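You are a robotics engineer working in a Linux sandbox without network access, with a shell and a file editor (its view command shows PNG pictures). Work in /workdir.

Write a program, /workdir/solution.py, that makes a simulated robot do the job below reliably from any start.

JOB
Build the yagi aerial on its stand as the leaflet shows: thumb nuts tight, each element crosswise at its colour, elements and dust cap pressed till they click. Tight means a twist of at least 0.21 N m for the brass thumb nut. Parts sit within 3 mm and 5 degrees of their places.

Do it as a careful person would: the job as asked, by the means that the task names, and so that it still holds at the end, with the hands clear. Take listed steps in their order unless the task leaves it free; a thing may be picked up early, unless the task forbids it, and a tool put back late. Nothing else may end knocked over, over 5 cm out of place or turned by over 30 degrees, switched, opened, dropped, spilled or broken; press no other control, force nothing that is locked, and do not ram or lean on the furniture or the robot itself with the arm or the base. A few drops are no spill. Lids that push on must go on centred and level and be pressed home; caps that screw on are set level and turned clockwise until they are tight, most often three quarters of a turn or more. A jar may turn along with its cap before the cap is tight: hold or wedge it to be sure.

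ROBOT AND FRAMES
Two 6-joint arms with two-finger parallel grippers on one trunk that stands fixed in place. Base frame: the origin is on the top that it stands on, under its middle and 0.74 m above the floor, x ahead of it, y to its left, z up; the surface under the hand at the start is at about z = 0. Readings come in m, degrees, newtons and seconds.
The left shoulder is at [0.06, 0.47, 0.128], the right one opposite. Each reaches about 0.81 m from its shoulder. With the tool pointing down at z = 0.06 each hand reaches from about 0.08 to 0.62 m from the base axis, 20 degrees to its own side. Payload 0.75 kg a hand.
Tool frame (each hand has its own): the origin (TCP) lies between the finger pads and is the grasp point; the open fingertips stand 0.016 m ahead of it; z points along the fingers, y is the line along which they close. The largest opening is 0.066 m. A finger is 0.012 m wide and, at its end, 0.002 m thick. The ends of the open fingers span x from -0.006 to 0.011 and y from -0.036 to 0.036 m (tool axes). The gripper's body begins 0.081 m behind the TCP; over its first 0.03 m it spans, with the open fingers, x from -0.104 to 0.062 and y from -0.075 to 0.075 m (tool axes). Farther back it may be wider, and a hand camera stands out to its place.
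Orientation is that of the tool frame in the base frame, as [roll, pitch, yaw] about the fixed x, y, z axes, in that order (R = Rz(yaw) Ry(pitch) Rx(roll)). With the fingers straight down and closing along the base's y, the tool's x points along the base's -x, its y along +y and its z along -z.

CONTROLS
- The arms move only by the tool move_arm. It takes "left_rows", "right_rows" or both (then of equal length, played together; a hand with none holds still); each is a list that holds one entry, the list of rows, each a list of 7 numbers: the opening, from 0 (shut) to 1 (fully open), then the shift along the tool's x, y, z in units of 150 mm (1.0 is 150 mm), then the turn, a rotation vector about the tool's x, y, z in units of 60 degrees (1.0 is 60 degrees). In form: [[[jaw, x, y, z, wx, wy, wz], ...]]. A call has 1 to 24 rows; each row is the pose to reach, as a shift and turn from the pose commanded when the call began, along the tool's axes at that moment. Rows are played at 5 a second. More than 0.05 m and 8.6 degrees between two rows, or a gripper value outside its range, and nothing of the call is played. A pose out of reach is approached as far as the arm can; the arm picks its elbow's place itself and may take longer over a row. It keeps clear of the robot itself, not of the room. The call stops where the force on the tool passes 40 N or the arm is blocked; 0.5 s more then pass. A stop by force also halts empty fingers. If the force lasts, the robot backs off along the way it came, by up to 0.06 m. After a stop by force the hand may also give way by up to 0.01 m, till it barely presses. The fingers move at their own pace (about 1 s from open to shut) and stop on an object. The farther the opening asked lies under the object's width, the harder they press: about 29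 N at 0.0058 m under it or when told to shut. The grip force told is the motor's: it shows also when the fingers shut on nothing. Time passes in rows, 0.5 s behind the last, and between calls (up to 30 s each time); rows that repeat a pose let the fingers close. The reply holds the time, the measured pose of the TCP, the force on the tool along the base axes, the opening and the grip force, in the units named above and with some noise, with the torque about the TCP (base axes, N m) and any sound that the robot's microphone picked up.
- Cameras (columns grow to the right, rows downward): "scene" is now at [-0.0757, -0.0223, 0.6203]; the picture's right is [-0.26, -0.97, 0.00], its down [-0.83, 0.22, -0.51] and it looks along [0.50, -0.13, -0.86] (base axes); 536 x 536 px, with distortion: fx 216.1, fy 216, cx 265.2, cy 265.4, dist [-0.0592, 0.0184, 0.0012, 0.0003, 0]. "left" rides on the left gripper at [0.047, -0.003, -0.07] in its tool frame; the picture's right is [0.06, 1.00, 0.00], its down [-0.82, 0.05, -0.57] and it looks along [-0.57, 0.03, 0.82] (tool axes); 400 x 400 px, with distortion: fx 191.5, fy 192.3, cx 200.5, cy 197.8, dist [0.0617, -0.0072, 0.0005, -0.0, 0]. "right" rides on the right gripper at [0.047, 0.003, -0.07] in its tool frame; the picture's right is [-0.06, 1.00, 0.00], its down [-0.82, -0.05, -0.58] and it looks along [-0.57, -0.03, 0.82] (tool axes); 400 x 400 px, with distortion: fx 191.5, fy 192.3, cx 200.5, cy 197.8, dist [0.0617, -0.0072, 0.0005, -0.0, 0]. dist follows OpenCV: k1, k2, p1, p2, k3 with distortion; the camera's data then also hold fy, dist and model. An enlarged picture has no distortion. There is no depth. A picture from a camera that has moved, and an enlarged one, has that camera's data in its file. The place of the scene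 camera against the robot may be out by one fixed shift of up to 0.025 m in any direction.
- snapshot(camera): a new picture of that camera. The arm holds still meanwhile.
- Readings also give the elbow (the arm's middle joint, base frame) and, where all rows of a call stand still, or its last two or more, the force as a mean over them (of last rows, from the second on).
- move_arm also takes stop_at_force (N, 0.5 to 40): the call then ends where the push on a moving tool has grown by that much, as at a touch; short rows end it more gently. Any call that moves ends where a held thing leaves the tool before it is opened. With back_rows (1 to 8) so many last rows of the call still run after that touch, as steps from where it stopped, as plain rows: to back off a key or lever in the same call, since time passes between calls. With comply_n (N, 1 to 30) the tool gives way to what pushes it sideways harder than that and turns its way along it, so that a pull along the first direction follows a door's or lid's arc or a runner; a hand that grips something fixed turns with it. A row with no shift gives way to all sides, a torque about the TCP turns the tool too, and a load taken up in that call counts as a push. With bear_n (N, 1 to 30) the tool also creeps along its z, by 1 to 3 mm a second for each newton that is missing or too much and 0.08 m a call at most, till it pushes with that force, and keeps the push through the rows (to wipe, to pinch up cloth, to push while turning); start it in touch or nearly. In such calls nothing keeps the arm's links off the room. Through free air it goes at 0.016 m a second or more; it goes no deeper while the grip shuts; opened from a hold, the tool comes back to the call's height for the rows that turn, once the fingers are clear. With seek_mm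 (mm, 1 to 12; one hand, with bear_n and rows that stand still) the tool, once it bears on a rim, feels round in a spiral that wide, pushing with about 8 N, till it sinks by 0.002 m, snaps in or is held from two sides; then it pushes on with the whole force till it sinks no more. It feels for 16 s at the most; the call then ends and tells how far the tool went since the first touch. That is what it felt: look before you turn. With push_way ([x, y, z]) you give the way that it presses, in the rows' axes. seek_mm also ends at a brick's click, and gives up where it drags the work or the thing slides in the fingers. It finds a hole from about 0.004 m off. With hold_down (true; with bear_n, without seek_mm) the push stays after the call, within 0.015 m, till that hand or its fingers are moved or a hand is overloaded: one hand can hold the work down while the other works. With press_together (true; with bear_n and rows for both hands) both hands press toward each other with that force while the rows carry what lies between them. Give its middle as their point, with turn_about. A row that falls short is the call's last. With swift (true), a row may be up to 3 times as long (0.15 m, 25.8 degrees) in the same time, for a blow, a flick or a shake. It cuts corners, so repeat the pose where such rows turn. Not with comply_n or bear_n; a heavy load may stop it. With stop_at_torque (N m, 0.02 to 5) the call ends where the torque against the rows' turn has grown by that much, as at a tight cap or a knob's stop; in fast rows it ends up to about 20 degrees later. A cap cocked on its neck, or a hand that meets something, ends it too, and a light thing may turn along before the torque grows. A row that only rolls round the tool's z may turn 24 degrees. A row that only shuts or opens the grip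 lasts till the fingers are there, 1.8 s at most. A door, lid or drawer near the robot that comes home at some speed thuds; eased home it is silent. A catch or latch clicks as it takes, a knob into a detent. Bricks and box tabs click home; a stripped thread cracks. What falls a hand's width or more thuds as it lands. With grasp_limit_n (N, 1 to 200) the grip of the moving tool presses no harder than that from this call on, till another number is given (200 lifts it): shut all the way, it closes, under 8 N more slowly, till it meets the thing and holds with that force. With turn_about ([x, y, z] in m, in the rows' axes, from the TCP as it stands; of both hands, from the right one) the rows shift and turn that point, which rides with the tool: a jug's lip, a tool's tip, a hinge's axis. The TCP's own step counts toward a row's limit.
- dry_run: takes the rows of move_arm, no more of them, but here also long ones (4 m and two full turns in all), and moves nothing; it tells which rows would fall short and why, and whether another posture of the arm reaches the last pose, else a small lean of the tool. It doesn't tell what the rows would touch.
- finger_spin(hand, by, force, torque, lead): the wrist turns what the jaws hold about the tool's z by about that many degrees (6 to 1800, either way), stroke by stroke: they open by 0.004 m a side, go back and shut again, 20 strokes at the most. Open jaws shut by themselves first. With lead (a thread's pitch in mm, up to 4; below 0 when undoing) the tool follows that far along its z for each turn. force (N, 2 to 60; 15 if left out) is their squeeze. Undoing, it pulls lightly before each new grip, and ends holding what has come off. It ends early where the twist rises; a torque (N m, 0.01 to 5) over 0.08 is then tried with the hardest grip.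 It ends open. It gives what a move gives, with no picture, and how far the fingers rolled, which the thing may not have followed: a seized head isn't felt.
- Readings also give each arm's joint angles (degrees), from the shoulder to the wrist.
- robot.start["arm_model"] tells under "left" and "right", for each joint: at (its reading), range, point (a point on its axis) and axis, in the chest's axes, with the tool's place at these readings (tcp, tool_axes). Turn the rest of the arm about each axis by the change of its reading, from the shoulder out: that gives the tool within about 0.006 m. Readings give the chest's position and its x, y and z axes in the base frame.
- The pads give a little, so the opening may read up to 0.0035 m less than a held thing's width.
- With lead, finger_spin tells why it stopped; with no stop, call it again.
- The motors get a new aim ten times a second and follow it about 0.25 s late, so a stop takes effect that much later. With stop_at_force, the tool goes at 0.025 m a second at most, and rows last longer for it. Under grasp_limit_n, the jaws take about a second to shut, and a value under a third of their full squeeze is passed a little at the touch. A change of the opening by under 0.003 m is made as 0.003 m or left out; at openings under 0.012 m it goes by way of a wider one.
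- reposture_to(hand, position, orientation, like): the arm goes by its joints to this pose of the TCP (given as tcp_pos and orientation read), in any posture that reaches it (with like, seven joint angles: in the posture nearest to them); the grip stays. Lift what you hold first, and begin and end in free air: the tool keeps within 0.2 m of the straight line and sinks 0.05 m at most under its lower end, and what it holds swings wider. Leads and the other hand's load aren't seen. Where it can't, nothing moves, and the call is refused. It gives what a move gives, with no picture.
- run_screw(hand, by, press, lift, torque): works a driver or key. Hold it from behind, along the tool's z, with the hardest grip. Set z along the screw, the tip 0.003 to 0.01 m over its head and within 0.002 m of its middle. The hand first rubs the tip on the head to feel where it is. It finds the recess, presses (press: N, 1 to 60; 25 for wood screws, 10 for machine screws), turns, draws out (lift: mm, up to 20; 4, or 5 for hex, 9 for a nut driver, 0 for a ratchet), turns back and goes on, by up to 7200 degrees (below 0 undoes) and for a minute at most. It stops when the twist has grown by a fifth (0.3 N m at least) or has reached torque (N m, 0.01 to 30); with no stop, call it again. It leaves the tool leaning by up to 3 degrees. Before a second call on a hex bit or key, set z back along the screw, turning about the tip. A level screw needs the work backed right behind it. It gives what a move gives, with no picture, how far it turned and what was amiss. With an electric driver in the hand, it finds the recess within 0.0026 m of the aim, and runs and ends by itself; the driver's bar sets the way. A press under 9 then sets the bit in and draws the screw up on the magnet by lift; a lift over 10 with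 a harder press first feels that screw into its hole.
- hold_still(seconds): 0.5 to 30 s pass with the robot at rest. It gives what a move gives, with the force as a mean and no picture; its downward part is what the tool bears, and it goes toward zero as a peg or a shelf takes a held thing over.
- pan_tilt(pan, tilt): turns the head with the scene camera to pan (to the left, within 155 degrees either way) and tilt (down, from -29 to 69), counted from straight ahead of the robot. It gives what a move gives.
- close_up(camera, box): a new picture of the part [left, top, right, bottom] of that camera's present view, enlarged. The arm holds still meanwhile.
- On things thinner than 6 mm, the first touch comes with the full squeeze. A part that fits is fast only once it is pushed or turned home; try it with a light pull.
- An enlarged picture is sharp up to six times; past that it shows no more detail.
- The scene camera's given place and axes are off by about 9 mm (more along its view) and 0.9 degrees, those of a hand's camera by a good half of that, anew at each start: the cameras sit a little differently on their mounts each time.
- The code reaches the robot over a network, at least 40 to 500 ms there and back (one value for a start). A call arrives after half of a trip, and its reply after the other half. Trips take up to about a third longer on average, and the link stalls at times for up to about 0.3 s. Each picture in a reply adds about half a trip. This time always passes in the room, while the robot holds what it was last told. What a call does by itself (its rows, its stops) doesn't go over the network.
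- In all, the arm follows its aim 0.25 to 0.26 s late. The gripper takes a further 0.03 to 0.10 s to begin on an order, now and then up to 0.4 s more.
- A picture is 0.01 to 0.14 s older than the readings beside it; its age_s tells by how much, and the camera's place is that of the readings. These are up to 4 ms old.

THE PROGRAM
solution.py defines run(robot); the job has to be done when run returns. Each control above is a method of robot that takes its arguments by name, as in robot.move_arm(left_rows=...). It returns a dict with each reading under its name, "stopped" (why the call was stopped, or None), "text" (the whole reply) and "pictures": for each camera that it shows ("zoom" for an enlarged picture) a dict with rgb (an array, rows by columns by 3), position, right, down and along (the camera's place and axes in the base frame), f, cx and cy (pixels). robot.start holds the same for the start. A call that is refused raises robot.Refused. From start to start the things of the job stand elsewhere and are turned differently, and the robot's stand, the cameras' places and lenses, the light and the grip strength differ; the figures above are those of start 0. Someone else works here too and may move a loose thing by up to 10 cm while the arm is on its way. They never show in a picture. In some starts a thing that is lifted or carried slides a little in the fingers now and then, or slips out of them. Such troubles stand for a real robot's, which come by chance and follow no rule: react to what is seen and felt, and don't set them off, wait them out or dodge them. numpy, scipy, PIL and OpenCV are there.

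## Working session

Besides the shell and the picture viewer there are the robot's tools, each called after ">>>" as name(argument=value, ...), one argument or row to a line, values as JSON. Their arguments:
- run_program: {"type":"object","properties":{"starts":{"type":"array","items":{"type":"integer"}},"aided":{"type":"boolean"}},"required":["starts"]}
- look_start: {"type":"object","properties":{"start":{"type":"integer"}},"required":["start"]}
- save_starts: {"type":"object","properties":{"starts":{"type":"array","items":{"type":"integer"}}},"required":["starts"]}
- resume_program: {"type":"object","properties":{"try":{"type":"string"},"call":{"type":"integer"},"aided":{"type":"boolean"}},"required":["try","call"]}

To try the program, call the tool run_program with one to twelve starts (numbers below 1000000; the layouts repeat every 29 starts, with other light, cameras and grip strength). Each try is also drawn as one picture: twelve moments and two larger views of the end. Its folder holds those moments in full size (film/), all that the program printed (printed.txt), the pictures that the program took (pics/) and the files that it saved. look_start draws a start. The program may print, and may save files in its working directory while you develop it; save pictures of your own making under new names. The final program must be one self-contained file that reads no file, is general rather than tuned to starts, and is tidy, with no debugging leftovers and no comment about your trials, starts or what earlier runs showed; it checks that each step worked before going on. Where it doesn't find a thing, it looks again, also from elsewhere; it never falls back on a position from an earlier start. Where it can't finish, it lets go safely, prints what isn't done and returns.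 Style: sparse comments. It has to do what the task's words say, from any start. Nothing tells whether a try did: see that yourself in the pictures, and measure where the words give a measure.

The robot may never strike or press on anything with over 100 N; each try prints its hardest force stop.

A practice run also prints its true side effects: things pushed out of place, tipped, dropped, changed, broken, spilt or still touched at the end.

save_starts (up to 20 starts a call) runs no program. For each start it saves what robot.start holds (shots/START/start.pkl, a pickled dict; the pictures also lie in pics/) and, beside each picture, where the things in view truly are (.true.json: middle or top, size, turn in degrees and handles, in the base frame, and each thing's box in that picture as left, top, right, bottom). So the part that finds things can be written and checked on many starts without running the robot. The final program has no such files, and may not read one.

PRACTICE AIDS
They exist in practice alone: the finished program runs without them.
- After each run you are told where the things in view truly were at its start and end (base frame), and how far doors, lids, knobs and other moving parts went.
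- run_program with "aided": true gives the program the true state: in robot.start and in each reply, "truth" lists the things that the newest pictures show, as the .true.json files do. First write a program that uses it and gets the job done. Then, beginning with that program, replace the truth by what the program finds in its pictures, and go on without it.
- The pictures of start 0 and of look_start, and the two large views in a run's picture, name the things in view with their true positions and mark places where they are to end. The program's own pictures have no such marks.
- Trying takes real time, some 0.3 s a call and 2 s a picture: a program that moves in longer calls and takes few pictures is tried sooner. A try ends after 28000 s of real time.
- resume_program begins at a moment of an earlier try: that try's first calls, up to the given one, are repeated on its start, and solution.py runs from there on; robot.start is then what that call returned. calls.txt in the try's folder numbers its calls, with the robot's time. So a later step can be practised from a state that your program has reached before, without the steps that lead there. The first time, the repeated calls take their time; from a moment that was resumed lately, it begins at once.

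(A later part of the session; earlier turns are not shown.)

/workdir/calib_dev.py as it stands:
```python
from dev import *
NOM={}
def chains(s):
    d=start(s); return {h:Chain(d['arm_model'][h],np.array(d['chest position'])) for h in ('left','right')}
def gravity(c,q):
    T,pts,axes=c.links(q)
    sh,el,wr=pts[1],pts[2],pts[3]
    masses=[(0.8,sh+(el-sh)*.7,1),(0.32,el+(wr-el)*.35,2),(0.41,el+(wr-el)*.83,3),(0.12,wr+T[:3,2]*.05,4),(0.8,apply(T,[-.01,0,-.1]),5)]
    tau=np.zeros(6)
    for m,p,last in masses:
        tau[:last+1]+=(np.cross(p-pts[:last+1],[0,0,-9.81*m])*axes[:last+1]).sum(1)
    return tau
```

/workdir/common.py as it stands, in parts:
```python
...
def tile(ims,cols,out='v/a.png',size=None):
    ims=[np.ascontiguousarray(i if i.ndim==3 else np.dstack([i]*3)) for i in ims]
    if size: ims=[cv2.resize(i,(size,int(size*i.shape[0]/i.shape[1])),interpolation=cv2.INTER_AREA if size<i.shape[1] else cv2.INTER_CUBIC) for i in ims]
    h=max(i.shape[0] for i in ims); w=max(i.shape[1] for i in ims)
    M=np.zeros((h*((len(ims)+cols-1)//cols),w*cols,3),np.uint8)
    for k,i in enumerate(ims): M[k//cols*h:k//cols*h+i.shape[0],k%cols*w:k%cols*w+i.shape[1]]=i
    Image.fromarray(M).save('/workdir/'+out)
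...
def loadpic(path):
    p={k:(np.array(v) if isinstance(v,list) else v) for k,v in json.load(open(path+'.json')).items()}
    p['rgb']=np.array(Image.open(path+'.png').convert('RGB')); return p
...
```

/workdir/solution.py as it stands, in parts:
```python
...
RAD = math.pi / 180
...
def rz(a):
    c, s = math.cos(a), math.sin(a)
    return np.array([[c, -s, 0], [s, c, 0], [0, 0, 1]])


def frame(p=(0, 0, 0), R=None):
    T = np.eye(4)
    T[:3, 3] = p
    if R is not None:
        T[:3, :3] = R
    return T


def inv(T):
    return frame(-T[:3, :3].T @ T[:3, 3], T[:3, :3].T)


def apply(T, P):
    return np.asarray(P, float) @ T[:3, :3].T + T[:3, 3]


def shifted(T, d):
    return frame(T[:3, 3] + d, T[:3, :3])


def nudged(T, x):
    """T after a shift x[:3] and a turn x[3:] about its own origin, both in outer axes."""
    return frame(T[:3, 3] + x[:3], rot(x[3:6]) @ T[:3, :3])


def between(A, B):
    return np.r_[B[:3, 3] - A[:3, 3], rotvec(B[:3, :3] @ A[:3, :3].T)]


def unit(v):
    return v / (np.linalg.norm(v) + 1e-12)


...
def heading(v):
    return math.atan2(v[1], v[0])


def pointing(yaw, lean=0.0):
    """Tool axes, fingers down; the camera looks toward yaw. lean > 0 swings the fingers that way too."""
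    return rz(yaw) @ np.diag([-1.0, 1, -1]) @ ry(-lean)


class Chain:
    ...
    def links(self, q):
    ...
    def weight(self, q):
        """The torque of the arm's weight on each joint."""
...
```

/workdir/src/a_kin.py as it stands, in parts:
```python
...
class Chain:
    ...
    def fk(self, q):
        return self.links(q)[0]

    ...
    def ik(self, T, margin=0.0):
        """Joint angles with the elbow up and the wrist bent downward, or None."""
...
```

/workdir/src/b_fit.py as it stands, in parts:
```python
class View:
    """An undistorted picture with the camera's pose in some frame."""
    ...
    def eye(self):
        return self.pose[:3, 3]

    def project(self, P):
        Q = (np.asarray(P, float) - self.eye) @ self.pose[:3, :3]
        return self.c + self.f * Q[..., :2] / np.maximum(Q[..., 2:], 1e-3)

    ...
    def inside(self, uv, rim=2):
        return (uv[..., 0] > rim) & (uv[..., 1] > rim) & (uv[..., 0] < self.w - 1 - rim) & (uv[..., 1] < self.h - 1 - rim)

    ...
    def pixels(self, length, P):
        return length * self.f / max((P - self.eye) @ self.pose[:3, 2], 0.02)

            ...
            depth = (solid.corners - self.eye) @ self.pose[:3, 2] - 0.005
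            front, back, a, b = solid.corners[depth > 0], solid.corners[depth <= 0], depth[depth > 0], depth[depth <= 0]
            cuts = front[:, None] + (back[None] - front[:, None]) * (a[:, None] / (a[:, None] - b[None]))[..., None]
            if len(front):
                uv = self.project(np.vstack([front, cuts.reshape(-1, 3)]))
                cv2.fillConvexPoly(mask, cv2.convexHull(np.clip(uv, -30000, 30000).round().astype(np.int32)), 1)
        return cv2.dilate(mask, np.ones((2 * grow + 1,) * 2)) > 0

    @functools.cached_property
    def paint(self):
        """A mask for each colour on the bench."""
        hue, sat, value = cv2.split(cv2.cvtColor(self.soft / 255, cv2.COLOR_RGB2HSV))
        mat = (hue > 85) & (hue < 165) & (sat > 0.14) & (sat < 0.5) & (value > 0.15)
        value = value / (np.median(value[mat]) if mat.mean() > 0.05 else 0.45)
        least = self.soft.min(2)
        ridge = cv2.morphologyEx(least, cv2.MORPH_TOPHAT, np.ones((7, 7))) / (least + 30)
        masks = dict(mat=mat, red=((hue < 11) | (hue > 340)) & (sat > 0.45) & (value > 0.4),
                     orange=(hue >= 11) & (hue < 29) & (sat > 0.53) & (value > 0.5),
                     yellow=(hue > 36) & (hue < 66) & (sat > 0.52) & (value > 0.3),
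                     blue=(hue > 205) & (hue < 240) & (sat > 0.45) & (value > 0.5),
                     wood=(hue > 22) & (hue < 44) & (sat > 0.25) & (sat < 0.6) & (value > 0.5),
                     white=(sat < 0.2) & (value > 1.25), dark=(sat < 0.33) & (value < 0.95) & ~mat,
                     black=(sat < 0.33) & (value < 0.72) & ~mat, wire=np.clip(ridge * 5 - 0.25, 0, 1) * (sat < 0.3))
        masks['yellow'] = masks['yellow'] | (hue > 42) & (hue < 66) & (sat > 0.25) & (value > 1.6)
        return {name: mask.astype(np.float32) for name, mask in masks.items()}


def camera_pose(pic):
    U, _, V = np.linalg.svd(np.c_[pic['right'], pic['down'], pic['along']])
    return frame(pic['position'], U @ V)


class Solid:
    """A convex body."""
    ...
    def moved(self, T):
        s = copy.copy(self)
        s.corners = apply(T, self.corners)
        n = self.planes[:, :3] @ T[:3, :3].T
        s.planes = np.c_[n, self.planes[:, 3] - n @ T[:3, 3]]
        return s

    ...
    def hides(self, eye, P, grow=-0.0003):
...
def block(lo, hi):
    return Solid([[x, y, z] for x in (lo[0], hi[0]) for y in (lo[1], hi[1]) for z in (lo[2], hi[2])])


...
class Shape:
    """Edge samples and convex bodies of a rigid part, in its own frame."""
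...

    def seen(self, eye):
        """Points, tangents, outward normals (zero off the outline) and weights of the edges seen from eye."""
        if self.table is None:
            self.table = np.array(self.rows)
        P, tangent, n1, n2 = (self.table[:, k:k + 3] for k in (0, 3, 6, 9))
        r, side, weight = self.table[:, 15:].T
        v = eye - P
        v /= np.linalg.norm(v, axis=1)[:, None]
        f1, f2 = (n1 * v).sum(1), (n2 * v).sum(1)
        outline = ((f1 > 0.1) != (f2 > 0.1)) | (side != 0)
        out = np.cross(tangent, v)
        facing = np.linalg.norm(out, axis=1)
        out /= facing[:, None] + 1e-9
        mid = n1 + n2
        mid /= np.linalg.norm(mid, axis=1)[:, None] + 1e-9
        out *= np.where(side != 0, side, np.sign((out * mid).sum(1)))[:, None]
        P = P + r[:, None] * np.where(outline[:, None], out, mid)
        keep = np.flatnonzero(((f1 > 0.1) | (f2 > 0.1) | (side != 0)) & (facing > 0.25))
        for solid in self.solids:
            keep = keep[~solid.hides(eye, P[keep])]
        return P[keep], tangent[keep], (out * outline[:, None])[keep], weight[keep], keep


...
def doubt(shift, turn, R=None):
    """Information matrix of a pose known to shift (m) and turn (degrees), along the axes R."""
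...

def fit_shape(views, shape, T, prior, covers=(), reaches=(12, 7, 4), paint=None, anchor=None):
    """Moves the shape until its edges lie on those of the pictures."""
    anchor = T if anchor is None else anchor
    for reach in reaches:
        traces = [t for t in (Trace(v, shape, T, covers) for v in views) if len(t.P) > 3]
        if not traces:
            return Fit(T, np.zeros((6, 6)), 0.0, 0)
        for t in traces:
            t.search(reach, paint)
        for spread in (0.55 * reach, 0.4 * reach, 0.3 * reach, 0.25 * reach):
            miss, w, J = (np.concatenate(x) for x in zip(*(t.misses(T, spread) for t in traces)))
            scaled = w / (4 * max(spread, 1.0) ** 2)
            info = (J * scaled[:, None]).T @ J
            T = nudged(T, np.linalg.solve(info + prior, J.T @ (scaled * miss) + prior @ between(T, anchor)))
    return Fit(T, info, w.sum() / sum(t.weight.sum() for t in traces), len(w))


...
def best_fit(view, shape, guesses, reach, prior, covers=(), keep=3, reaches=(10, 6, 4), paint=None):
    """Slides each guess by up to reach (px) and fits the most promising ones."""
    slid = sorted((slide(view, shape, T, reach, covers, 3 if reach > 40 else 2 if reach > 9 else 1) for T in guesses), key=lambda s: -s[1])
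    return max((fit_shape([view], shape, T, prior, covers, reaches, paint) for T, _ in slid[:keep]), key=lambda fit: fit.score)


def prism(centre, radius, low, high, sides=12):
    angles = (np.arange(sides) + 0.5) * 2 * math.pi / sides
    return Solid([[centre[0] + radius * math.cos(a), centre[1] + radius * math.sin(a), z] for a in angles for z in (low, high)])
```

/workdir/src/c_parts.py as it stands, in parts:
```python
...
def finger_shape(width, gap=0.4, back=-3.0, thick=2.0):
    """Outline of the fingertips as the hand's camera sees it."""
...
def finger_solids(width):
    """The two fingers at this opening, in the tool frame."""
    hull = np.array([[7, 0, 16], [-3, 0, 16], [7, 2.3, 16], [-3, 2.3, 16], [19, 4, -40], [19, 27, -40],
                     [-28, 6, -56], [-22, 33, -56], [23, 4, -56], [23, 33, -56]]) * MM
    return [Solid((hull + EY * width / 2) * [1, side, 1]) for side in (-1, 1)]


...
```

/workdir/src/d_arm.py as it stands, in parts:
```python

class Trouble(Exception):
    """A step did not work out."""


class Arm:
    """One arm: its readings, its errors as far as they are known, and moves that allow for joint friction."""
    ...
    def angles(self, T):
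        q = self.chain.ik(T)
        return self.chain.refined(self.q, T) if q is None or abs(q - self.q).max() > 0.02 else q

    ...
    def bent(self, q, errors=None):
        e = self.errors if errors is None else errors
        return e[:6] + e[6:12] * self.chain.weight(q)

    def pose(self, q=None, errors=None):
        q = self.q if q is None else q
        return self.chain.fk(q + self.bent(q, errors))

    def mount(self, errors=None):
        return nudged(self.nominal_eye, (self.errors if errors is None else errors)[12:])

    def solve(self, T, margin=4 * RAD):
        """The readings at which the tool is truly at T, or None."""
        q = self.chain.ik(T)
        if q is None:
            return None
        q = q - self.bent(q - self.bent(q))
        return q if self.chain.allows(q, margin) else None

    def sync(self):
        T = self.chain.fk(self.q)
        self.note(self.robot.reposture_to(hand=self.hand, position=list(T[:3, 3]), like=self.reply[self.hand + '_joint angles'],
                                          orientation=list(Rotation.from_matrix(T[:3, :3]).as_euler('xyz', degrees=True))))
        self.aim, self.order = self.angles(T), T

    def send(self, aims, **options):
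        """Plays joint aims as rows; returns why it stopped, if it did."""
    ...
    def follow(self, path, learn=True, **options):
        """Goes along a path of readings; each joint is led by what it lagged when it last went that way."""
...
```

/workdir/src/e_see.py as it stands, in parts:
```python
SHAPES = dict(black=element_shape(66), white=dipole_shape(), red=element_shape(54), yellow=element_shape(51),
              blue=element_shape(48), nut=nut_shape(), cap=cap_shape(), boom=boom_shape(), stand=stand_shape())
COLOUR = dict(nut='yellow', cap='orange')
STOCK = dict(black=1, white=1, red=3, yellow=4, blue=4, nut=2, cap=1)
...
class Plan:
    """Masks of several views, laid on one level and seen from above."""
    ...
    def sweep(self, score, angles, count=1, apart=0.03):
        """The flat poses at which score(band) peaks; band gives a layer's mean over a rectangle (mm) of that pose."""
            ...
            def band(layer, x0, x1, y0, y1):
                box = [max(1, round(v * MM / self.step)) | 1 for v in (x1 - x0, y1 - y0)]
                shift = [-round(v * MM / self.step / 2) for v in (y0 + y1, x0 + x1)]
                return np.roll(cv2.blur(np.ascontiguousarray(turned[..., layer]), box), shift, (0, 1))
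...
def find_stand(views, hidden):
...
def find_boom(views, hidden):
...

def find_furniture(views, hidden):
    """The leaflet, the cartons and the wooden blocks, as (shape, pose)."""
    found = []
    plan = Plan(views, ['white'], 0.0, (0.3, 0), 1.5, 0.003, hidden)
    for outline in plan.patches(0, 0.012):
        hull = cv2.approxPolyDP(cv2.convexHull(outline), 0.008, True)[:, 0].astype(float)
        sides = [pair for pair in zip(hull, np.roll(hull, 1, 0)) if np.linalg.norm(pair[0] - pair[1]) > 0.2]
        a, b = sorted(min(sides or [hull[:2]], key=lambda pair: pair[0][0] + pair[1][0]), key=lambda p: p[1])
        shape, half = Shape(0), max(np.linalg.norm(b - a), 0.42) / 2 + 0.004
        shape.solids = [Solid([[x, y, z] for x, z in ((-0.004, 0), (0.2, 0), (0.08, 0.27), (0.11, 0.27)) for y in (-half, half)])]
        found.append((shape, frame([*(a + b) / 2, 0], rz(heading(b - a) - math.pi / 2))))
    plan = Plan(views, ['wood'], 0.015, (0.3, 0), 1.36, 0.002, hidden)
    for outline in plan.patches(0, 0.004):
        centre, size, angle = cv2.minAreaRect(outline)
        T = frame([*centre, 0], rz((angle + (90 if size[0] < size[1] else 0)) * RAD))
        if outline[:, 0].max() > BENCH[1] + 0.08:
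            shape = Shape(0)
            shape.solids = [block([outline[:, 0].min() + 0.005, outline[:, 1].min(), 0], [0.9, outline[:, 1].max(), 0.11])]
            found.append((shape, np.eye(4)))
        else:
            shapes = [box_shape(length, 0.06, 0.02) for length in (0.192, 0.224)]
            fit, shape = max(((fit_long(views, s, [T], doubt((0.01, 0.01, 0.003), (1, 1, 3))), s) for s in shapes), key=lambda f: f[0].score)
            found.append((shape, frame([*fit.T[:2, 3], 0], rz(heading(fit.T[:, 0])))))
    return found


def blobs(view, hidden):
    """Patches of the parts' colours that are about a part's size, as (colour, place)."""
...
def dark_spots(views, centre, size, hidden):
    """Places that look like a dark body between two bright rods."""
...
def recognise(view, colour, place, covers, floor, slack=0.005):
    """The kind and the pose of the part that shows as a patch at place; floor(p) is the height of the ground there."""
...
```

```bash
cd /workdir
python3 - <<'E'
p='/workdir/src/b_fit.py'; s=open(p).read()
s=s.replace("yellow=(hue > 36) & (hue < 66) & (sat > 0.52) & (value > 0.3),","yellow=(hue > 36) & (hue < 66) & (sat > np.where(value > 1.3, 0.55, 0.66)) & (value > 0.3),")
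s=s.replace('''    def seen(self, eye):''','''    @functools.cached_property
    def points(self):
        """Points along the edges of the solids, for tests of clearance."""
        P = np.vstack([np.array(self.rows).reshape(-1, 18)[:, :3]] + [solid.corners for solid in self.solids])
        return P[np.unique(np.floor(P / 0.002), axis=0, return_index=True)[1]]

    def seen(self, eye):''')
s=s.replace('''def fit_shape(''','''def about(info, origin, point):
    """The same information, for turns about another point."""
    A = np.eye(6)
    A[:3, 3:] = np.cross(np.eye(3), point - origin)
    return A.T @ info @ A


def fit_shape(''')
open(p,'w').write(s)
p='/workdir/src/d_arm.py'; s=open(p).read()
s=s.replace('''    def solve(self''','''    def slope(self, q):
        """How the camera's pose changes with each of the errors."""
        T, pts, axes = self.chain.links(q + self.bent(q))
        J = np.hstack([np.cross(axes, apply(T, self.mount()[:3, 3]) - pts), axes]).T
        return np.hstack([J, J * self.chain.weight(q), np.kron(np.eye(2), T[:3, :3])])

    def solve(self''')
s+='''
    def grip(self, width, **options):
        self.jaw = float(np.clip(width / WIDEST, 0, 1))
        self.send([self.aim], **options)
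        return self.width

    def line(self, T, step=0.01):
        """Readings along the straight way to T, or None."""
        start = self.pose()
        x = between(start, T)
        count = max(1, math.ceil(np.linalg.norm(x[:3]) / step), math.ceil(np.linalg.norm(x[3:]) / (step * 8)))
        path = [self.solve(nudged(start, x * k / count), RAD) for k in range(1, count + 1)]
        if any(q is None for q in path) or abs(np.diff([self.q] + path, axis=0)).max() > 1:
            return None
        return path

    def move(self, T, step=0.01, **options):
        path = self.line(T, step)
        if path is None:
            raise Trouble('a pose is out of reach')
        return self.follow(path, **options)

    def settle(self, T, within=0.0007, point=(0, 0, 0), tries=5):
        """Corrects the tool's pose until this point of it is near where T has it; height counts half."""
        for left in range(tries, -1, -1):
            miss = np.linalg.norm((apply(self.pose(), point) - apply(T, point)) * [1, 1, 0.5])
            if miss < within or not left:
                return miss
            self.move(T, 0.02)

    def look(self, place, span, held=False):
        """An enlarged view of span (m) round a place; with held, in the tool's frame."""
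        lens = self.robot.start['pictures'][self.hand]
        p = apply(inv(self.mount() if held else self.pose() @ self.mount()), place)
        depth, side = max(p[2], 0.03), len(lens['rgb'])
        size = int(np.clip(span * lens['f'] / depth, side / 6, side))
        corner = np.clip([lens['cx'], lens['cy']] + lens['f'] * p[:2] / depth - size / 2, 0, side - size).astype(int).tolist()
        pic = self.robot.close_up(camera=self.hand, box=corner + [c + size for c in corner])['pictures']['zoom']
        self.q = self.angles(camera_pose(pic) @ inv(self.nominal_eye))
        return View(pic, self.mount() if held else self.pose() @ self.mount())

    def fingers(self, held=False):
        return [s if held else s.moved(self.pose()) for s in finger_solids(self.width)]
'''
s=s.replace('''class Trouble''','''WIDEST = 0.066


class Trouble''')
open(p,'w').write(s)
E
cat > src/f_cell.py <<'E'


class Thing:
    def __init__(self, kind, T, shape=None, sure=False):
        self.kind, self.shape, self.sure, self.built = kind, shape or SHAPES[kind], sure, False
        self.put(T)

    def put(self, T):
        if self.kind in ORDER and T[2, 0] > 0.3:
            T = T @ frame(R=rz(math.pi))
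        self.T, self.solids, self.points = T, [s.moved(T) for s in self.shape.solids], apply(T, self.shape.points)
        self.lo, self.hi = self.points.min(0), self.points.max(0)
        self.middle = self.solids[0].corners.mean(0)


def fixture(kind, *solids):
    shape = Shape(0)
    shape.solids = list(solids)
    return Thing(kind, np.eye(4), shape)


def wires(solid, step):
    """Points on the lines between a solid's corners that lie on its surface."""
    P = [a + (b - a) * t for a, b in itertools.combinations(solid.corners, 2)
         for t in np.linspace(0, 1, 2 + int(np.linalg.norm(b - a) / step))]
    P = np.array(P)[solid.distance(np.array(P)) > -1e-4]
    return P[np.unique(np.floor(P / step), axis=0, return_index=True)[1]]


@functools.lru_cache(None)
def gripper(width):
    """The hand at this opening (mm), in the tool's frame."""
    s = Shape(0)
    lump = Solid([mm(x, y, z) for x, z in ((-30, -81), (-72, -76), (-105, -95), (-85, -140), (-30, -140)) for y in (-28, 28)])
    s.solids = finger_solids(width * MM) + [
        block(mm(-30, -36 - width / 2, -81), mm(26, 36 + width / 2, -56)), block(mm(-35, -75, -115), mm(35, 75, -81)),
        block(mm(30, -20, -105), mm(63, 20, -68)), block(mm(-40, -36, -230), mm(40, 36, -115)), lump]
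    tips = mm(*[[x, side * (width / 2 + y), 16] for x in (-3, 2, 7) for y in (0, 2.3) for side in (-1, 1)])
    s.points = np.vstack([tips] + [wires(solid, 0.008 if k < 2 else 0.02) for k, solid in enumerate(s.solids)])
    return s


def gap(shape, T, things, most=0.03):
    """The clearance between a shape at T and the things, up to most."""
    P = apply(T, shape.points)
    lo, hi, back = P.min(0), P.max(0), inv(T)
    for thing in things:
        if (thing.lo - hi).max() > most or (lo - thing.hi).max() > most:
            continue
        near = P[((P > thing.lo - most) & (P < thing.hi + most)).all(1)]
        if len(near):
            most = min(most, *(solid.distance(near).min() for solid in thing.solids))
        near = apply(back, thing.points[((thing.points > lo - most) & (thing.points < hi + most)).all(1)])
        if len(near):
            most = min(most, *(solid.distance(near).min() for solid in shape.solids))
    return most


def lowest(shape, T):
    return (shape.points @ T[2, :3]).min() + T[2, 3]


class Cell:
    """The robot, what is known of its bench, and safe ways across it."""

    def __init__(self, robot):
        self.robot = robot
        self.arms = [Arm(robot, hand) for hand in ('left', 'right')]
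        self.body = [fixture('trunk', prism((0, 0), 0.06, 0, 0.04), prism((0, 0), 0.035, 0, 0.7))]
        self.body += [fixture('base', prism(arm.chain.base, 0.112, 0, 0.021, 8), prism(arm.chain.base, 0.08, 0, 0.17)) for arm in self.arms]
        self.furniture, self.parts, self.stand, self.boom = [], [], None, None
        self.scene_error = np.eye(4)

    def things(self, *without):
        every = self.body + self.furniture + [self.stand, self.boom] + self.parts
        return [t for t in every if t is not None and t not in without and all(t is not arm.load for arm in self.arms)]

    def room(self, arm, q, things, width=None, most=0.03):
        """The clearance of hand, forearm and load at these readings."""
        T, pts, _ = arm.chain.links(q + arm.bent(q))
        hand = gripper(round((arm.width if width is None else width) / MM / 2) * 2)
        least = gap(hand, T, things, min(most, lowest(hand, T)))
        forearm = np.linspace(pts[2], pts[3], 6)
        least = min([least] + [s.distance(forearm).min() - 0.04 for t in things if t.hi[2] > 0.2 for s in t.solids])
        if arm.load is not None:
            least = gap(arm.load.shape, T @ arm.hold, things, min(least, lowest(arm.load.shape, T @ arm.hold)))
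        return least

    def route(self, arm, goal, start=None, margin=0.025):
        """Readings to pass on the way to goal, or None."""
        start, things = arm.q if start is None else start, self.things()
        ends = [(arm.pose(q), self.room(arm, q, things)) for q in (start, goal)]

        def free(a, b):
            count = max(2, int(abs((b - a) * [3, 3, 2, 1, 1, 1]).max() / (0.04 if arm.load is self.boom else 0.07)))
            for t in sorted(np.arange(1, count + 1) / count, key=lambda t: abs(t - 0.5)):
                q = a + (b - a) * t
                T = arm.pose(q)
                need = min([margin] + [room - 0.002 + 0.25 * np.linalg.norm(T[:3, 3] - U[:3, 3]) for U, room in ends])
                if self.room(arm, q, things) < need:
                    return False
            return True

        def raised(T, height):
            qs = (arm.solve(frame([*(T[:2, 3] + (arm.chain.base[:2] - T[:2, 3]) * k), max(height, T[2, 3])], T[:3, :3]), RAD) for k in (0, 0.15))
            return next((q for q in qs if q is not None), None)

        def ways():
            yield []
            for height in (0.11, 0.17, 0.24):
                up, over = (raised(T, height) for T, _ in ends)
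                yield from ([up], [over], [up, over])
            up, over = (raised(T, 0.15) for T, _ in ends)
            for x, y, z in itertools.product((0.29, 0.25, 0.32), (0.15, 0.3, 0.0), (0.17, 0.23)):
                middle = arm.solve(frame([x, y * arm.chain.side, z], pointing(0)), 0)
                if middle is not None:
                    turn = [np.r_[middle[:5], q[5]] for q in (start, goal)]
                    yield from ([up, *turn, over], [up, turn[0], over], [up, turn[1], over])
        for way in ways():
            path = [start] + [q for q in way if q is not None] + [goal]
            if all(free(a, b) for a, b in zip(path, path[1:])):
                return path[1:]
        return None

    def travel(self, arm, goal):
        for other in self.arms:
            if other is not arm:
                self.park(other)
        self.drive(arm, goal)

    def drive(self, arm, goal):
        path = self.route(arm, goal) or self.route(arm, goal, margin=0.01)
        if path is None:
            raise Trouble('no free way for the %s arm' % arm.hand)
        stop = arm.follow(path)
        if stop:
            raise Trouble(stop)

    def park(self, arm):
        side = arm.chain.side
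        goal = arm.solve(frame([0.14, 0.72 * side, 0.3], pointing(72 * RAD * side)))
        if abs(arm.q - goal).max() > 0.1:
            self.drive(arm, goal)

    def viewpoints(self, arm, place, distances=(0.19,), leans=(0, -25, 20), step=30):
        """Readings at which the camera has place just above its fingers."""
        things = self.things()
        for distance, lean, yaw in itertools.product(distances, leans, range(0, 360, step)):
            T = frame(R=pointing(yaw * RAD, lean * RAD))
            T[:3, 3] = place - apply(T @ arm.mount(), unit(np.array([0, -0.36, 1])) * distance)
            q = arm.solve(T)
            if q is not None and q[4] > 0.3 and self.room(arm, q, things) > 0.028:
                yield q

    def effort(self, a, b):
        return float(abs((a - b) * [1.5, 1.5, 1, 1, 1, 1]).max())

    def solids(self, *kinds):
        return [s for t in self.things() if t.kind in kinds for s in t.solids]

    def floor(self, p):
        plate = self.stand.solids[0]
        return 0.008 if plate.distance(np.array([p[0], p[1], 0.004])) < 0 else 0.0

    def scene_views(self, pans=(0, 28, -28)):
        spots = {0: [(0.3, 0.2), (0.3, -0.2), (0.55, 0), (0.15, 0)], 28: [(0.2, 0.55), (0.48, 0.5)], -28: [(0.2, -0.55), (0.48, -0.5)]}
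        views = []
        for arm in self.arms:
            self.park(arm)
        for pan in pans:
            self.robot.pan_tilt(pan=pan, tilt=56)
            whole = self.robot.snapshot(camera='scene')['pictures']['scene']
            view = View(whole, self.scene_error @ camera_pose(whole))
            for spot in spots[pan]:
                size = int(view.f * 0.8)
                corner = np.clip(view.project([*spot, 0]) - size / 2, 0, view.w - size).astype(int).tolist()
                pic = self.robot.close_up(camera='scene', box=corner + [c + size for c in corner])['pictures']['zoom']
                views.append(View(pic, self.scene_error @ camera_pose(pic)))
        return views

    def find_fixtures(self):
        for _ in range(3):
            views = self.scene_views()
            T = find_stand(views[:4], self.solids('trunk', 'base'))
            if T is not None:
                break
        else:
            raise Trouble('the stand is not to be seen')
        self.stand = Thing('stand', frame([*T[:2, 3], 0], rz(heading(T[:, 0]))))
        self.scene_error = self.stand.T @ inv(T)
        for view in views:
            view.pose = self.scene_error @ view.pose
        self.survey(views)

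    def survey(self, views=None):
        """Finds everything that the head's camera shows."""
        views = views or self.scene_views()
        if self.boom is None or not self.boom.built:
            T = find_boom(views, self.solids('trunk', 'base', 'stand'))
            if T is not None:
                self.boom = Thing('boom', frame([*T[:2, 3], 0.02], rz(heading(T[:, 0]))))
        if not self.furniture:
            self.furniture = [Thing('furniture', T, shape) for shape, T in find_furniture(views, self.solids('trunk', 'base', 'boom'))]
        self.sight(views, (0.3, 0), 1.5, False)

    def sight(self, views, centre, size, close, covers=()):
        """Brings the list of loose parts in line with what these views show."""
        things = self.things()
        big = [s for t in things if t.kind not in STOCK or t.built for s in t.solids] + list(covers)
        hidden = [s for t in things if t.built or t.kind in ('trunk', 'base', 'boom') or t.hi[2] > 0.1 for s in t.solids] + list(covers)
        spots = [(colour, p, view) for view in views for colour, p in blobs(view, hidden)]
        if not any(t.kind == 'black' and (t.built or t.sure and np.linalg.norm(t.middle[:2] - centre) > size) for t in self.parts):
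            spots += [('black', p, min(views, key=lambda v: abs(v.project(p) - v.w / 2).max())) for p in dark_spots(views, centre, size, hidden)]
        found = []
        for colour, p, view in sorted(spots, key=lambda s: abs(s[2].project(s[1]) - s[2].w / 2).max()):
            if any(colour == c and np.linalg.norm(p - t.middle) < (0.012 if close else 0.022) for c, t, _ in found):
                continue
            kind, fit = recognise(view, colour, p, big, self.floor)
            if fit.score > 0.55 or colour != 'black' and fit.score > 0.3:
                whole = view.inside(view.project(apply(fit.T, SHAPES[kind].points)), -4).mean() > 0.9
                found.append((colour, Thing(kind, fit.T, sure=close and whole and fit.score > 0.6), fit.score))
        blacks = sorted((f for f in found if f[0] == 'black'), key=lambda f: -f[2])
        found = [thing for colour, thing, _ in found if colour != 'black'] + [f[1] for f in blacks[:1]]

        def exposed(thing):
            P = thing.solids[0].corners
            return any(v.inside(v.project(P), 6).all() and not any(s.hides(v.eye, P, 0.003).any() for s in big) for v in views)
        for old in [t for t in self.things() if t.kind in STOCK and not t.built]:
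            alike = [t for t in found if COLOUR.get(t.kind, t.kind) == COLOUR.get(old.kind, old.kind)]
            twin = min(alike, key=lambda t: np.linalg.norm(t.middle - old.middle), default=None)
            apart = 1.0 if twin is None else np.linalg.norm(twin.middle - old.middle)
            if apart < 0.024:
                found.remove(twin)
                if twin.sure or not (old.sure and apart < 0.016 or close):
                    old.kind, old.shape, old.sure = twin.kind, twin.shape, twin.sure
                    old.put(twin.T)
            elif exposed(old) and (close or old.kind != 'black' or twin):
                self.parts.remove(old)
        self.parts += found

    def measure_fingers(self, arm):
        """Where the camera sits against the fingertips: (pose in the tool's frame, information)."""
        results = []
        for width in (0.04, WIDEST):
            arm.grip(width)
            view = arm.look(mm(0, 0, 8), 0.09, True)
            guesses = [frame(view.pose[:3, 2] * depth) for depth in np.arange(-0.015, 0.016, 0.005)]
            fit = best_fit(view, finger_shape(arm.width), guesses, 45, doubt(0.01, 0.6))
            if fit.score > 0.4:
                results.append((inv(fit.T) @ view.pose, about(fit.info, fit.T[:3, 3], view.eye)))
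        return results

    def calibrate(self):
        """Learns each arm's errors and the stand's true place from views of the stand."""
        sigma = np.r_[np.array([1.2, 1.2, 1.2, 2.5, 2.5, 2.5]) * RAD, np.array([0.01, 0.06, 0.1, 0.5, 0.5, 0.5]) * RAD, [0.006] * 3, [0.6 * RAD] * 3]
        prior = np.diag(np.r_[sigma, sigma, 0.03, 0.03, 0.0004, 0.03 * RAD, 0.03 * RAD, 1.5 * RAD] ** -2.0)
        first, mounts, sights, fit_floor = self.stand.T, [], [], np.linalg.inv(doubt(0.0005, 0.12))

        def rows(k, q):
            arm, J = self.arms[k], np.zeros((6, 42))
            J[:, 18 * k:18 * k + 18], J[:, 36:] = arm.slope(q), -np.eye(6)
            J[:3, 39:] = -np.cross(np.eye(3), (arm.pose(q) @ arm.mount())[:3, 3] - self.stand.T[:3, 3]).T
            return J

        def adjust():
            for _ in range(4):
                x = np.r_[self.arms[0].errors, self.arms[1].errors, between(first, self.stand.T)]
                terms = [(np.eye(6, 42, 18 * k + 12), between(self.arms[k].mount(), M), W) for k, M, W in mounts]
                terms += [(rows(k, q), between(self.arms[k].pose(q) @ self.arms[k].mount(), self.stand.T @ M), W) for k, q, M, W in sights]
                H, g = prior.copy(), -prior @ x
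                for J, r, W in terms:
                    W = W / max(1, (r @ W @ r / 20) ** 0.5)
                    H, g = H + J.T @ W @ J, g + J.T @ W @ r
                step = np.linalg.solve(H, g)
                for k, arm in enumerate(self.arms):
                    arm.errors = arm.errors + step[18 * k:18 * k + 18]
                before = self.stand.T
                self.stand.put(nudged(before, step[36:]))
                self.scene_error = self.stand.T @ inv(before) @ self.scene_error
                for thing in self.furniture + self.parts + [self.boom] * bool(self.boom):
                    thing.put(self.stand.T @ inv(before) @ thing.T)
            return np.linalg.inv(H)

        def floored(info, floor):
            return np.linalg.inv(np.linalg.inv(info + doubt(1, 60)) + floor)
        cov = adjust()
        for k, arm in enumerate(self.arms):
            marks = [apply(self.stand.T, mm(x, 0, 25)) for x in (45, 425)]
            options = [(q, x) for x, mark in zip((45, 425), marks) for q in self.viewpoints(arm, mark, (0.22,), (0, -30, 30), 30)
                       if arm.pose(q)[2, 3] > 0.115 and self.room(arm, q, self.things(), most=0.06) > 0.055]
            good = 0
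            while options and good < 9:
                def gain(option):
                    J = rows(k, option[0])
                    return np.linalg.slogdet(np.eye(6) + np.linalg.solve(4 * fit_floor, J @ cov @ J.T))[1] - 1.2 * self.effort(arm.q, option[0])
                q, x = options.pop(int(np.argmax([gain(o) for o in options])))
                self.travel(arm, q)
                if not any(m[0] == k for m in mounts):
                    mounts += [(k, M, floored(info, fit_floor / 4)) for M, info in self.measure_fingers(arm)]
                    cov = adjust()
                mark = apply(self.stand.T, mm(x, 0, 25))
                view = arm.look(mark, 0.26)
                J = rows(k, arm.q)
                vague = np.linalg.inv(about(np.linalg.inv(J @ cov @ J.T + fit_floor), view.eye, mark))
                spread = np.sqrt(np.diag(vague)[:3].max())
                offsets = [np.zeros(6)] + list(np.random.default_rng(good).multivariate_normal(np.zeros(6), vague, 40 if spread > 0.004 else 0))
                guesses = [nudged(frame(mark), d) @ inv(frame(mark)) @ self.stand.T for d in offsets]
                covers = arm.fingers() + self.solids('boom')
                fit = best_fit(view, SHAPES['stand'], guesses, view.pixels(0.008 + 3 * spread, mark),
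                               about(np.linalg.inv(vague * 4), mark, self.stand.T[:3, 3]), covers, 5, (12, 8, 5, 3))
                if fit.score > 0.5:
                    good += 1
                    sights.append((k, arm.q, inv(fit.T) @ view.pose, floored(about(fit.info, fit.T[:3, 3], view.eye), fit_floor)))
                    cov = adjust()
                self.debug('cal', arm.hand, x, 'score', fit.score, 'spread', spread * 1e3, 'miss', (apply(fit.T, mm(x, 0, 25)) - mark) * 1e3)
            if good < 4 or not any(m[0] == k for m in mounts):
                raise Trouble('the %s camera does not make out the stand' % arm.hand)
        self.debug('errors', [np.r_[a.errors[:12] / RAD, a.errors[12:15] * 1e3, a.errors[15:] / RAD] for a in self.arms], self.stand.T[:3, 3] * 1e3)
        self.debug('resid', np.array([between(self.arms[k].pose(q) @ self.arms[k].mount(), self.stand.T @ M) for k, q, M, W in sights]).std(0) * [1e3, 1e3, 1e3, 57, 57, 57])
E
cat > src/x4.py <<'E'
import pickle,time
np.set_printoptions(precision=2,suppress=True,linewidth=170)
LOG=open('log.txt','w')
def debug(self,*a): print(*[round(float(x),3) if isinstance(x,(float,np.floating)) else x for x in a],file=LOG,flush=True)
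Cell.debug=debug
def run(robot):
    c=Cell(robot); t0=time.time()
    for a in c.arms:
        a.sync(); T=a.pose(); a.move(shifted(T,[0,0,max(0.01,.27-T[2,3])]),.04)
    c.find_fixtures()
    c.debug('parts',[(t.kind,np.round(t.middle*1e3).astype(int).tolist()) for t in c.parts],time.time()-t0)
    c.calibrate()
    c.debug('parts',[(t.kind,np.round(t.middle*1e3).astype(int).tolist()) for t in c.parts],time.time()-t0)
    for a in c.arms: c.park(a)
E
cat > build.sh <<'E'
#!/bin/bash
cd /workdir; cat src/[a-m]_*.py src/$1.py > solution.py; python3 -m py_compile solution.py
E
chmod +x build.sh; ./build.sh x4
```

```text
(no output)
```

>>> run_program(
  starts=[1],
  aided=true,
)

```text
start 1: the program crashed; ended at 5 s after 4 calls; force stops 0; side effects: none; picture: runs/013_start1/film.png
truly, at the start (base frame, m): aerial boom middle [0.378, 0.154, 0.01], turned -93.0 degrees; brass thumb nut middle [0.59, 0.279, 0.008], turned -62.0 degrees; brass thumb nut middle [0.498, 0.361, 0.008], turned -172.0 degrees; black reflector middle [0.158, 0.598, 0.006], turned -76.0 degrees; white dipole middle [0.162, 0.323, 0.008], turned -70.0 degrees; red director middle [0.208, 0.415, 0.006], turned 176.0 degrees; red director middle [0.234, 0.693, 0.006], turned 52.0 degrees; red director middle [0.32, -0.168, 0.009], turned 89.0 degrees; yellow director middle [0.47, 0.429, 0.006], turned 30.0 degrees; yellow director middle [0.166, 0.137, 0.006], turned -71.0 degrees; yellow director middle [0.366, -0.38, 0.006], turned 125.0 degrees; yellow director middle [0.208, -0.182, 0.006], turned -28.0 degrees; blue director middle [0.371, 0.616, 0.006], turned -164.0 degrees; blue director middle [0.395, -0.193, 0.006], turned 93.0 degrees; blue director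 middle [0.195, -0.432, 0.006], turned 70.0 degrees; blue director middle [0.401, -0.291, 0.006], turned 29.0 degrees
truly, at the end (base frame, m): aerial boom middle [0.378, 0.154, 0.01], turned -93.0 degrees; brass thumb nut middle [0.59, 0.279, 0.008], turned -62.0 degrees; brass thumb nut middle [0.498, 0.361, 0.008], turned -172.0 degrees; black reflector middle [0.158, 0.598, 0.006], turned -76.0 degrees; white dipole middle [0.162, 0.323, 0.008], turned -70.0 degrees; red director middle [0.208, 0.415, 0.006], turned 176.0 degrees; red director middle [0.234, 0.693, 0.006], turned 52.0 degrees; red director middle [0.32, -0.168, 0.009], turned 89.0 degrees; yellow director middle [0.47, 0.429, 0.006], turned 30.0 degrees; yellow director middle [0.166, 0.137, 0.006], turned -71.0 degrees; yellow director middle [0.366, -0.38, 0.006], turned 125.0 degrees; yellow director middle [0.208, -0.182, 0.006], turned -28.0 degrees; blue director middle [0.371, 0.616, 0.006], turned -164.0 degrees; blue director middle [0.395, -0.193, 0.006], turned 93.0 degrees; blue director middle [0.195, -0.432, 0.006], turned 70.0 degrees; blue director middle [0.401, -0.291, 0.006], turned 29.0 degrees
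Traceback (most recent call last):
  File "solution.py", line 1296, in run
    c.find_fixtures()
    ~~~~~~~~~~~~~~~^^
  File "solution.py", line 1150, in find_fixtures
    views = self.scene_views()
  File "solution.py", line 1136, in scene_views
    self.park(arm)
    ~~~~~~~~~^^^^^
  File "solution.py", line 1109, in park
    if abs(arm.q - goal).max() > 0.1:
           ~~~~~~^~~~~~
TypeError: unsupported operand type(s) for -: 'float' and 'NoneType'
```

```bash
cd /workdir; python3 - <<'E'
from calib_dev import *
c=chains(1)['left']; print(c.lo/RAD,c.hi/RAD,c.l1,c.l2,c.l3)
print(c.ik(frame([0.14, 0.72, 0.3], pointing(72 * RAD)))/RAD)
for q in ([72,-15,85,0,100,0],[72,-20,90,0,95,0]): print(c.fk(np.array(q)*RAD))
E
python3 - <<'E'
p='/workdir/src/f_cell.py'; s=open(p).read()
s=s.replace('''        side = arm.chain.side
        goal = arm.solve(frame([0.14, 0.72 * side, 0.3], pointing(72 * RAD * side)))
''','''        goal = np.array([72, -15, 90, 0, 100, 0]) * RAD
''')
open(p,'w').write(s)
E
./build.sh x4
```

```text
[-175. -104.    2. -175. -105. -175.] [175.  70. 178. 175. 126. 175.] 0.3059170148912937 0.299985116297459 0.1997056333707189
[-72.26 -16.82  93.88  -0.   102.93  -0.26]
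[[-0.3   0.95  0.05  0.15]
 [ 0.94  0.31 -0.17  0.19]
 [-0.17  0.   -0.98  0.34]
 [ 0.    0.    0.    1.  ]]
[[-0.3   0.95  0.08  0.15]
 [ 0.92  0.31 -0.25  0.2 ]
 [-0.26  0.   -0.97  0.34]
 [ 0.    0.    0.    1.  ]]
```

>>> run_program(
  starts=[1],
  aided=true,
)

```text
start 1: the program crashed; ended at 41 s after 48 calls; force stops 0; side effects: none; picture: runs/014_start1/film.png
truly, at the start (base frame, m): aerial boom middle [0.378, 0.154, 0.01], turned -93.0 degrees; brass thumb nut middle [0.59, 0.279, 0.008], turned -62.0 degrees; brass thumb nut middle [0.498, 0.361, 0.008], turned -172.0 degrees; black reflector middle [0.158, 0.598, 0.006], turned -76.0 degrees; white dipole middle [0.162, 0.323, 0.008], turned -70.0 degrees; red director middle [0.208, 0.415, 0.006], turned 176.0 degrees; red director middle [0.234, 0.693, 0.006], turned 52.0 degrees; red director middle [0.32, -0.168, 0.009], turned 89.0 degrees; yellow director middle [0.47, 0.429, 0.006], turned 30.0 degrees; yellow director middle [0.166, 0.137, 0.006], turned -71.0 degrees; yellow director middle [0.366, -0.38, 0.006], turned 125.0 degrees; yellow director middle [0.208, -0.182, 0.006], turned -28.0 degrees; blue director middle [0.371, 0.616, 0.006], turned -164.0 degrees; blue director middle [0.395, -0.193, 0.006], turned 93.0 degrees; blue director middle [0.195, -0.432, 0.006], turned 70.0 degrees; blue director middle [0.401, -0.291, 0.006], turned 29.0 degrees
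truly, at the end (base frame, m): aerial boom middle [0.378, 0.154, 0.01], turned -93.0 degrees; brass thumb nut middle [0.59, 0.279, 0.008], turned -62.0 degrees; brass thumb nut middle [0.498, 0.361, 0.008], turned -172.0 degrees; black reflector middle [0.158, 0.598, 0.006], turned -76.0 degrees; white dipole middle [0.162, 0.323, 0.008], turned -70.0 degrees; red director middle [0.208, 0.415, 0.006], turned 176.0 degrees; red director middle [0.234, 0.693, 0.006], turned 52.0 degrees; red director middle [0.32, -0.168, 0.009], turned 89.0 degrees; yellow director middle [0.47, 0.429, 0.006], turned 30.0 degrees; yellow director middle [0.166, 0.137, 0.006], turned -71.0 degrees; yellow director middle [0.208, -0.182, 0.006], turned -28.0 degrees; blue director middle [0.371, 0.616, 0.006], turned -164.0 degrees; blue director middle [0.395, -0.193, 0.006], turned 93.0 degrees; blue director middle [0.195, -0.432, 0.006], turned 70.0 degrees; blue director middle [0.401, -0.291, 0.006], turned 29.0 degrees; orange dust cap middle [0.461, 0.603, 0.007], turned 154.0 degrees
Traceback (most recent call last):
  File "solution.py", line 1295, in run
    c.find_fixtures()
    ~~~~~~~~~~~~~~~^^
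  File "solution.py", line 1154, in find_fixtures
    raise Trouble('the stand is not to be seen')
<run_path>.Trouble: the stand is not to be seen
```

```bash
cd /workdir; cat $(ls -d runs/* | tail -1)/log.txt
```

```text
(no output)
```

```bash
cd /workdir; sed -i 's/goal = np.array(\[72, -15, 90, 0, 100, 0\])/goal = np.array([-72, -17, 94, 0, 103, 0])/; s/y \* arm.chain.side, z/y * np.sign(arm.chain.base[1]), z/' src/f_cell.py; ./build.sh x4
```

```text
(no output)
```

>>> run_program(
  starts=[1],
  aided=true,
)

```text
start 1: the program crashed; ended at 42 s after 48 calls; force stops 0; side effects: none; picture: runs/015_start1/film.png
truly, at the start (base frame, m): aerial boom middle [0.378, 0.154, 0.01], turned -93.0 degrees; brass thumb nut middle [0.59, 0.279, 0.008], turned -62.0 degrees; brass thumb nut middle [0.498, 0.361, 0.008], turned -172.0 degrees; black reflector middle [0.158, 0.598, 0.006], turned -76.0 degrees; white dipole middle [0.162, 0.323, 0.008], turned -70.0 degrees; red director middle [0.208, 0.415, 0.006], turned 176.0 degrees; red director middle [0.234, 0.693, 0.006], turned 52.0 degrees; red director middle [0.32, -0.168, 0.009], turned 89.0 degrees; yellow director middle [0.47, 0.429, 0.006], turned 30.0 degrees; yellow director middle [0.166, 0.137, 0.006], turned -71.0 degrees; yellow director middle [0.366, -0.38, 0.006], turned 125.0 degrees; yellow director middle [0.208, -0.182, 0.006], turned -28.0 degrees; blue director middle [0.371, 0.616, 0.006], turned -164.0 degrees; blue director middle [0.395, -0.193, 0.006], turned 93.0 degrees; blue director middle [0.195, -0.432, 0.006], turned 70.0 degrees; blue director middle [0.401, -0.291, 0.006], turned 29.0 degrees
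truly, at the end (base frame, m): aerial boom middle [0.378, 0.154, 0.01], turned -93.0 degrees; brass thumb nut middle [0.59, 0.279, 0.008], turned -62.0 degrees; brass thumb nut middle [0.498, 0.361, 0.008], turned -172.0 degrees; white dipole middle [0.162, 0.323, 0.008], turned -70.0 degrees; red director middle [0.208, 0.415, 0.006], turned 176.0 degrees; red director middle [0.32, -0.168, 0.009], turned 89.0 degrees; yellow director middle [0.47, 0.429, 0.006], turned 30.0 degrees; yellow director middle [0.166, 0.137, 0.006], turned -71.0 degrees; yellow director middle [0.366, -0.38, 0.006], turned 125.0 degrees; yellow director middle [0.208, -0.182, 0.006], turned -28.0 degrees; blue director middle [0.371, 0.616, 0.006], turned -164.0 degrees; blue director middle [0.395, -0.193, 0.006], turned 93.0 degrees; blue director middle [0.195, -0.432, 0.006], turned 70.0 degrees; blue director middle [0.401, -0.291, 0.006], turned 29.0 degrees; orange dust cap middle [0.461, 0.603, 0.007], turned 154.0 degrees; left element block middle [0.29, 0.485, 0.01], turned -90.0 degrees
Traceback (most recent call last):
  File "solution.py", line 1295, in run
    c.find_fixtures()
    ~~~~~~~~~~~~~~~^^
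  File "solution.py", line 1154, in find_fixtures
    raise Trouble('the stand is not to be seen')
<run_path>.Trouble: the stand is not to be seen
```

```bash
cd /workdir; cat $(ls -d runs/* | tail -1)/log.txt
```

```text
(no output)
```

```bash
cd /workdir; ls runs/015_start1/pics | head -30 | tr '\n' ' '; cat > t.py <<'E'
from dev import *
F=sorted(glob.glob('runs/015_start1/pics/*zoom*.png'))[:4]
V=[View(p,camera_pose(p)) for p in (loadpic(f[:-4]) for f in F)]
plan = Plan(V, ['dark'], 0.008, (0.3, 0), 1.5, 0.003, [])
print(plan.sweep(lambda band: band(0, -255, 255, -33, 33) - 0.4 * (band(0, -255, 255, 45, 60) + band(0, -255, 255, -60, -45)),np.arange(0, 180, 1.5))[0])
tile([V[0].rgb,(V[0].paint['dark']*255).astype(np.uint8),(plan.layers[...,0]*255).astype(np.uint8)],3)
print(find_stand(V,[]))
E
python3 t.py
```

```text
000_left.json 000_left.png 000_right.json 000_right.png 000_scene.json 000_scene.png 009_scene.json 009_scene.png 010_zoom.json 010_zoom.png 011_zoom.json 011_zoom.png 012_zoom.json 012_zoom.png 013_zoom.json 013_zoom.png 015_scene.json 015_scene.png 016_zoom.json 016_zoom.png 017_zoom.json 017_zoom.png 019_scene.json 019_scene.png 020_zoom.json 020_zoom.png 021_zoom.json 021_zoom.png 023_scene.json 023_scene.png (0.9856030941009521, array([[ 0.  , -1.  ,  0.  ,  0.27],
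       [ 1.  ,  0.  ,  0.  ,  0.11],
       [ 0.  ,  0.  ,  1.  ,  0.01],
       [ 0.  ,  0.  ,  0.  ,  1.  ]]))
[[-0.    1.   -0.    0.27]
 [-1.   -0.   -0.01  0.34]
 [-0.01  0.    1.    0.01]
 [ 0.    0.    0.    1.  ]]
```

View /workdir/v/a.png

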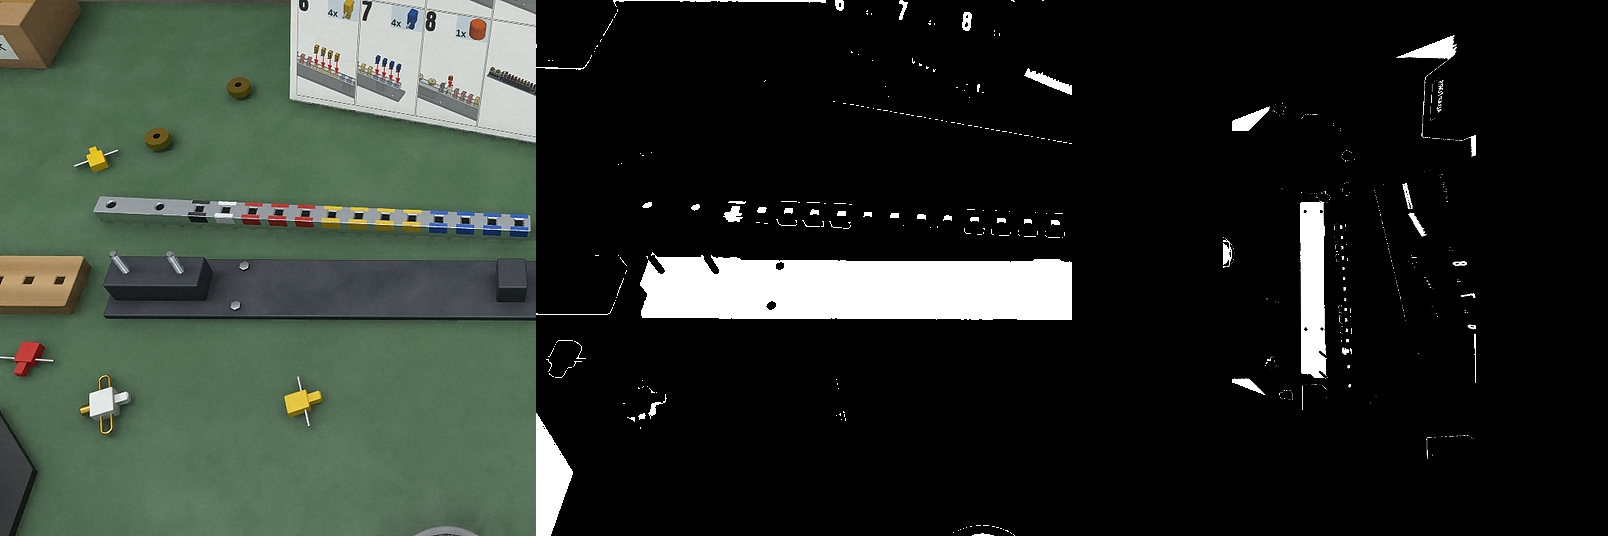

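```bash
cd /workdir; python3 - <<'E'
p='/workdir/src/f_cell.py'; s=open(p).read()
s=s.replace("[fixture('trunk', prism((0, 0), 0.06, 0, 0.04), prism((0, 0), 0.035, 0, 0.7))]","[fixture('trunk', prism((0, 0), 0.06, 0, 0.04)), fixture('pole', prism((0, 0), 0.035, 0, 0.7))]")
s=s.replace("        things = self.things()\n        big =","        things = [t for t in self.things() if t.kind != 'pole']\n        big =")
open(p,'w').write(s)
E
./build.sh x4
```

```text
(no output)
```

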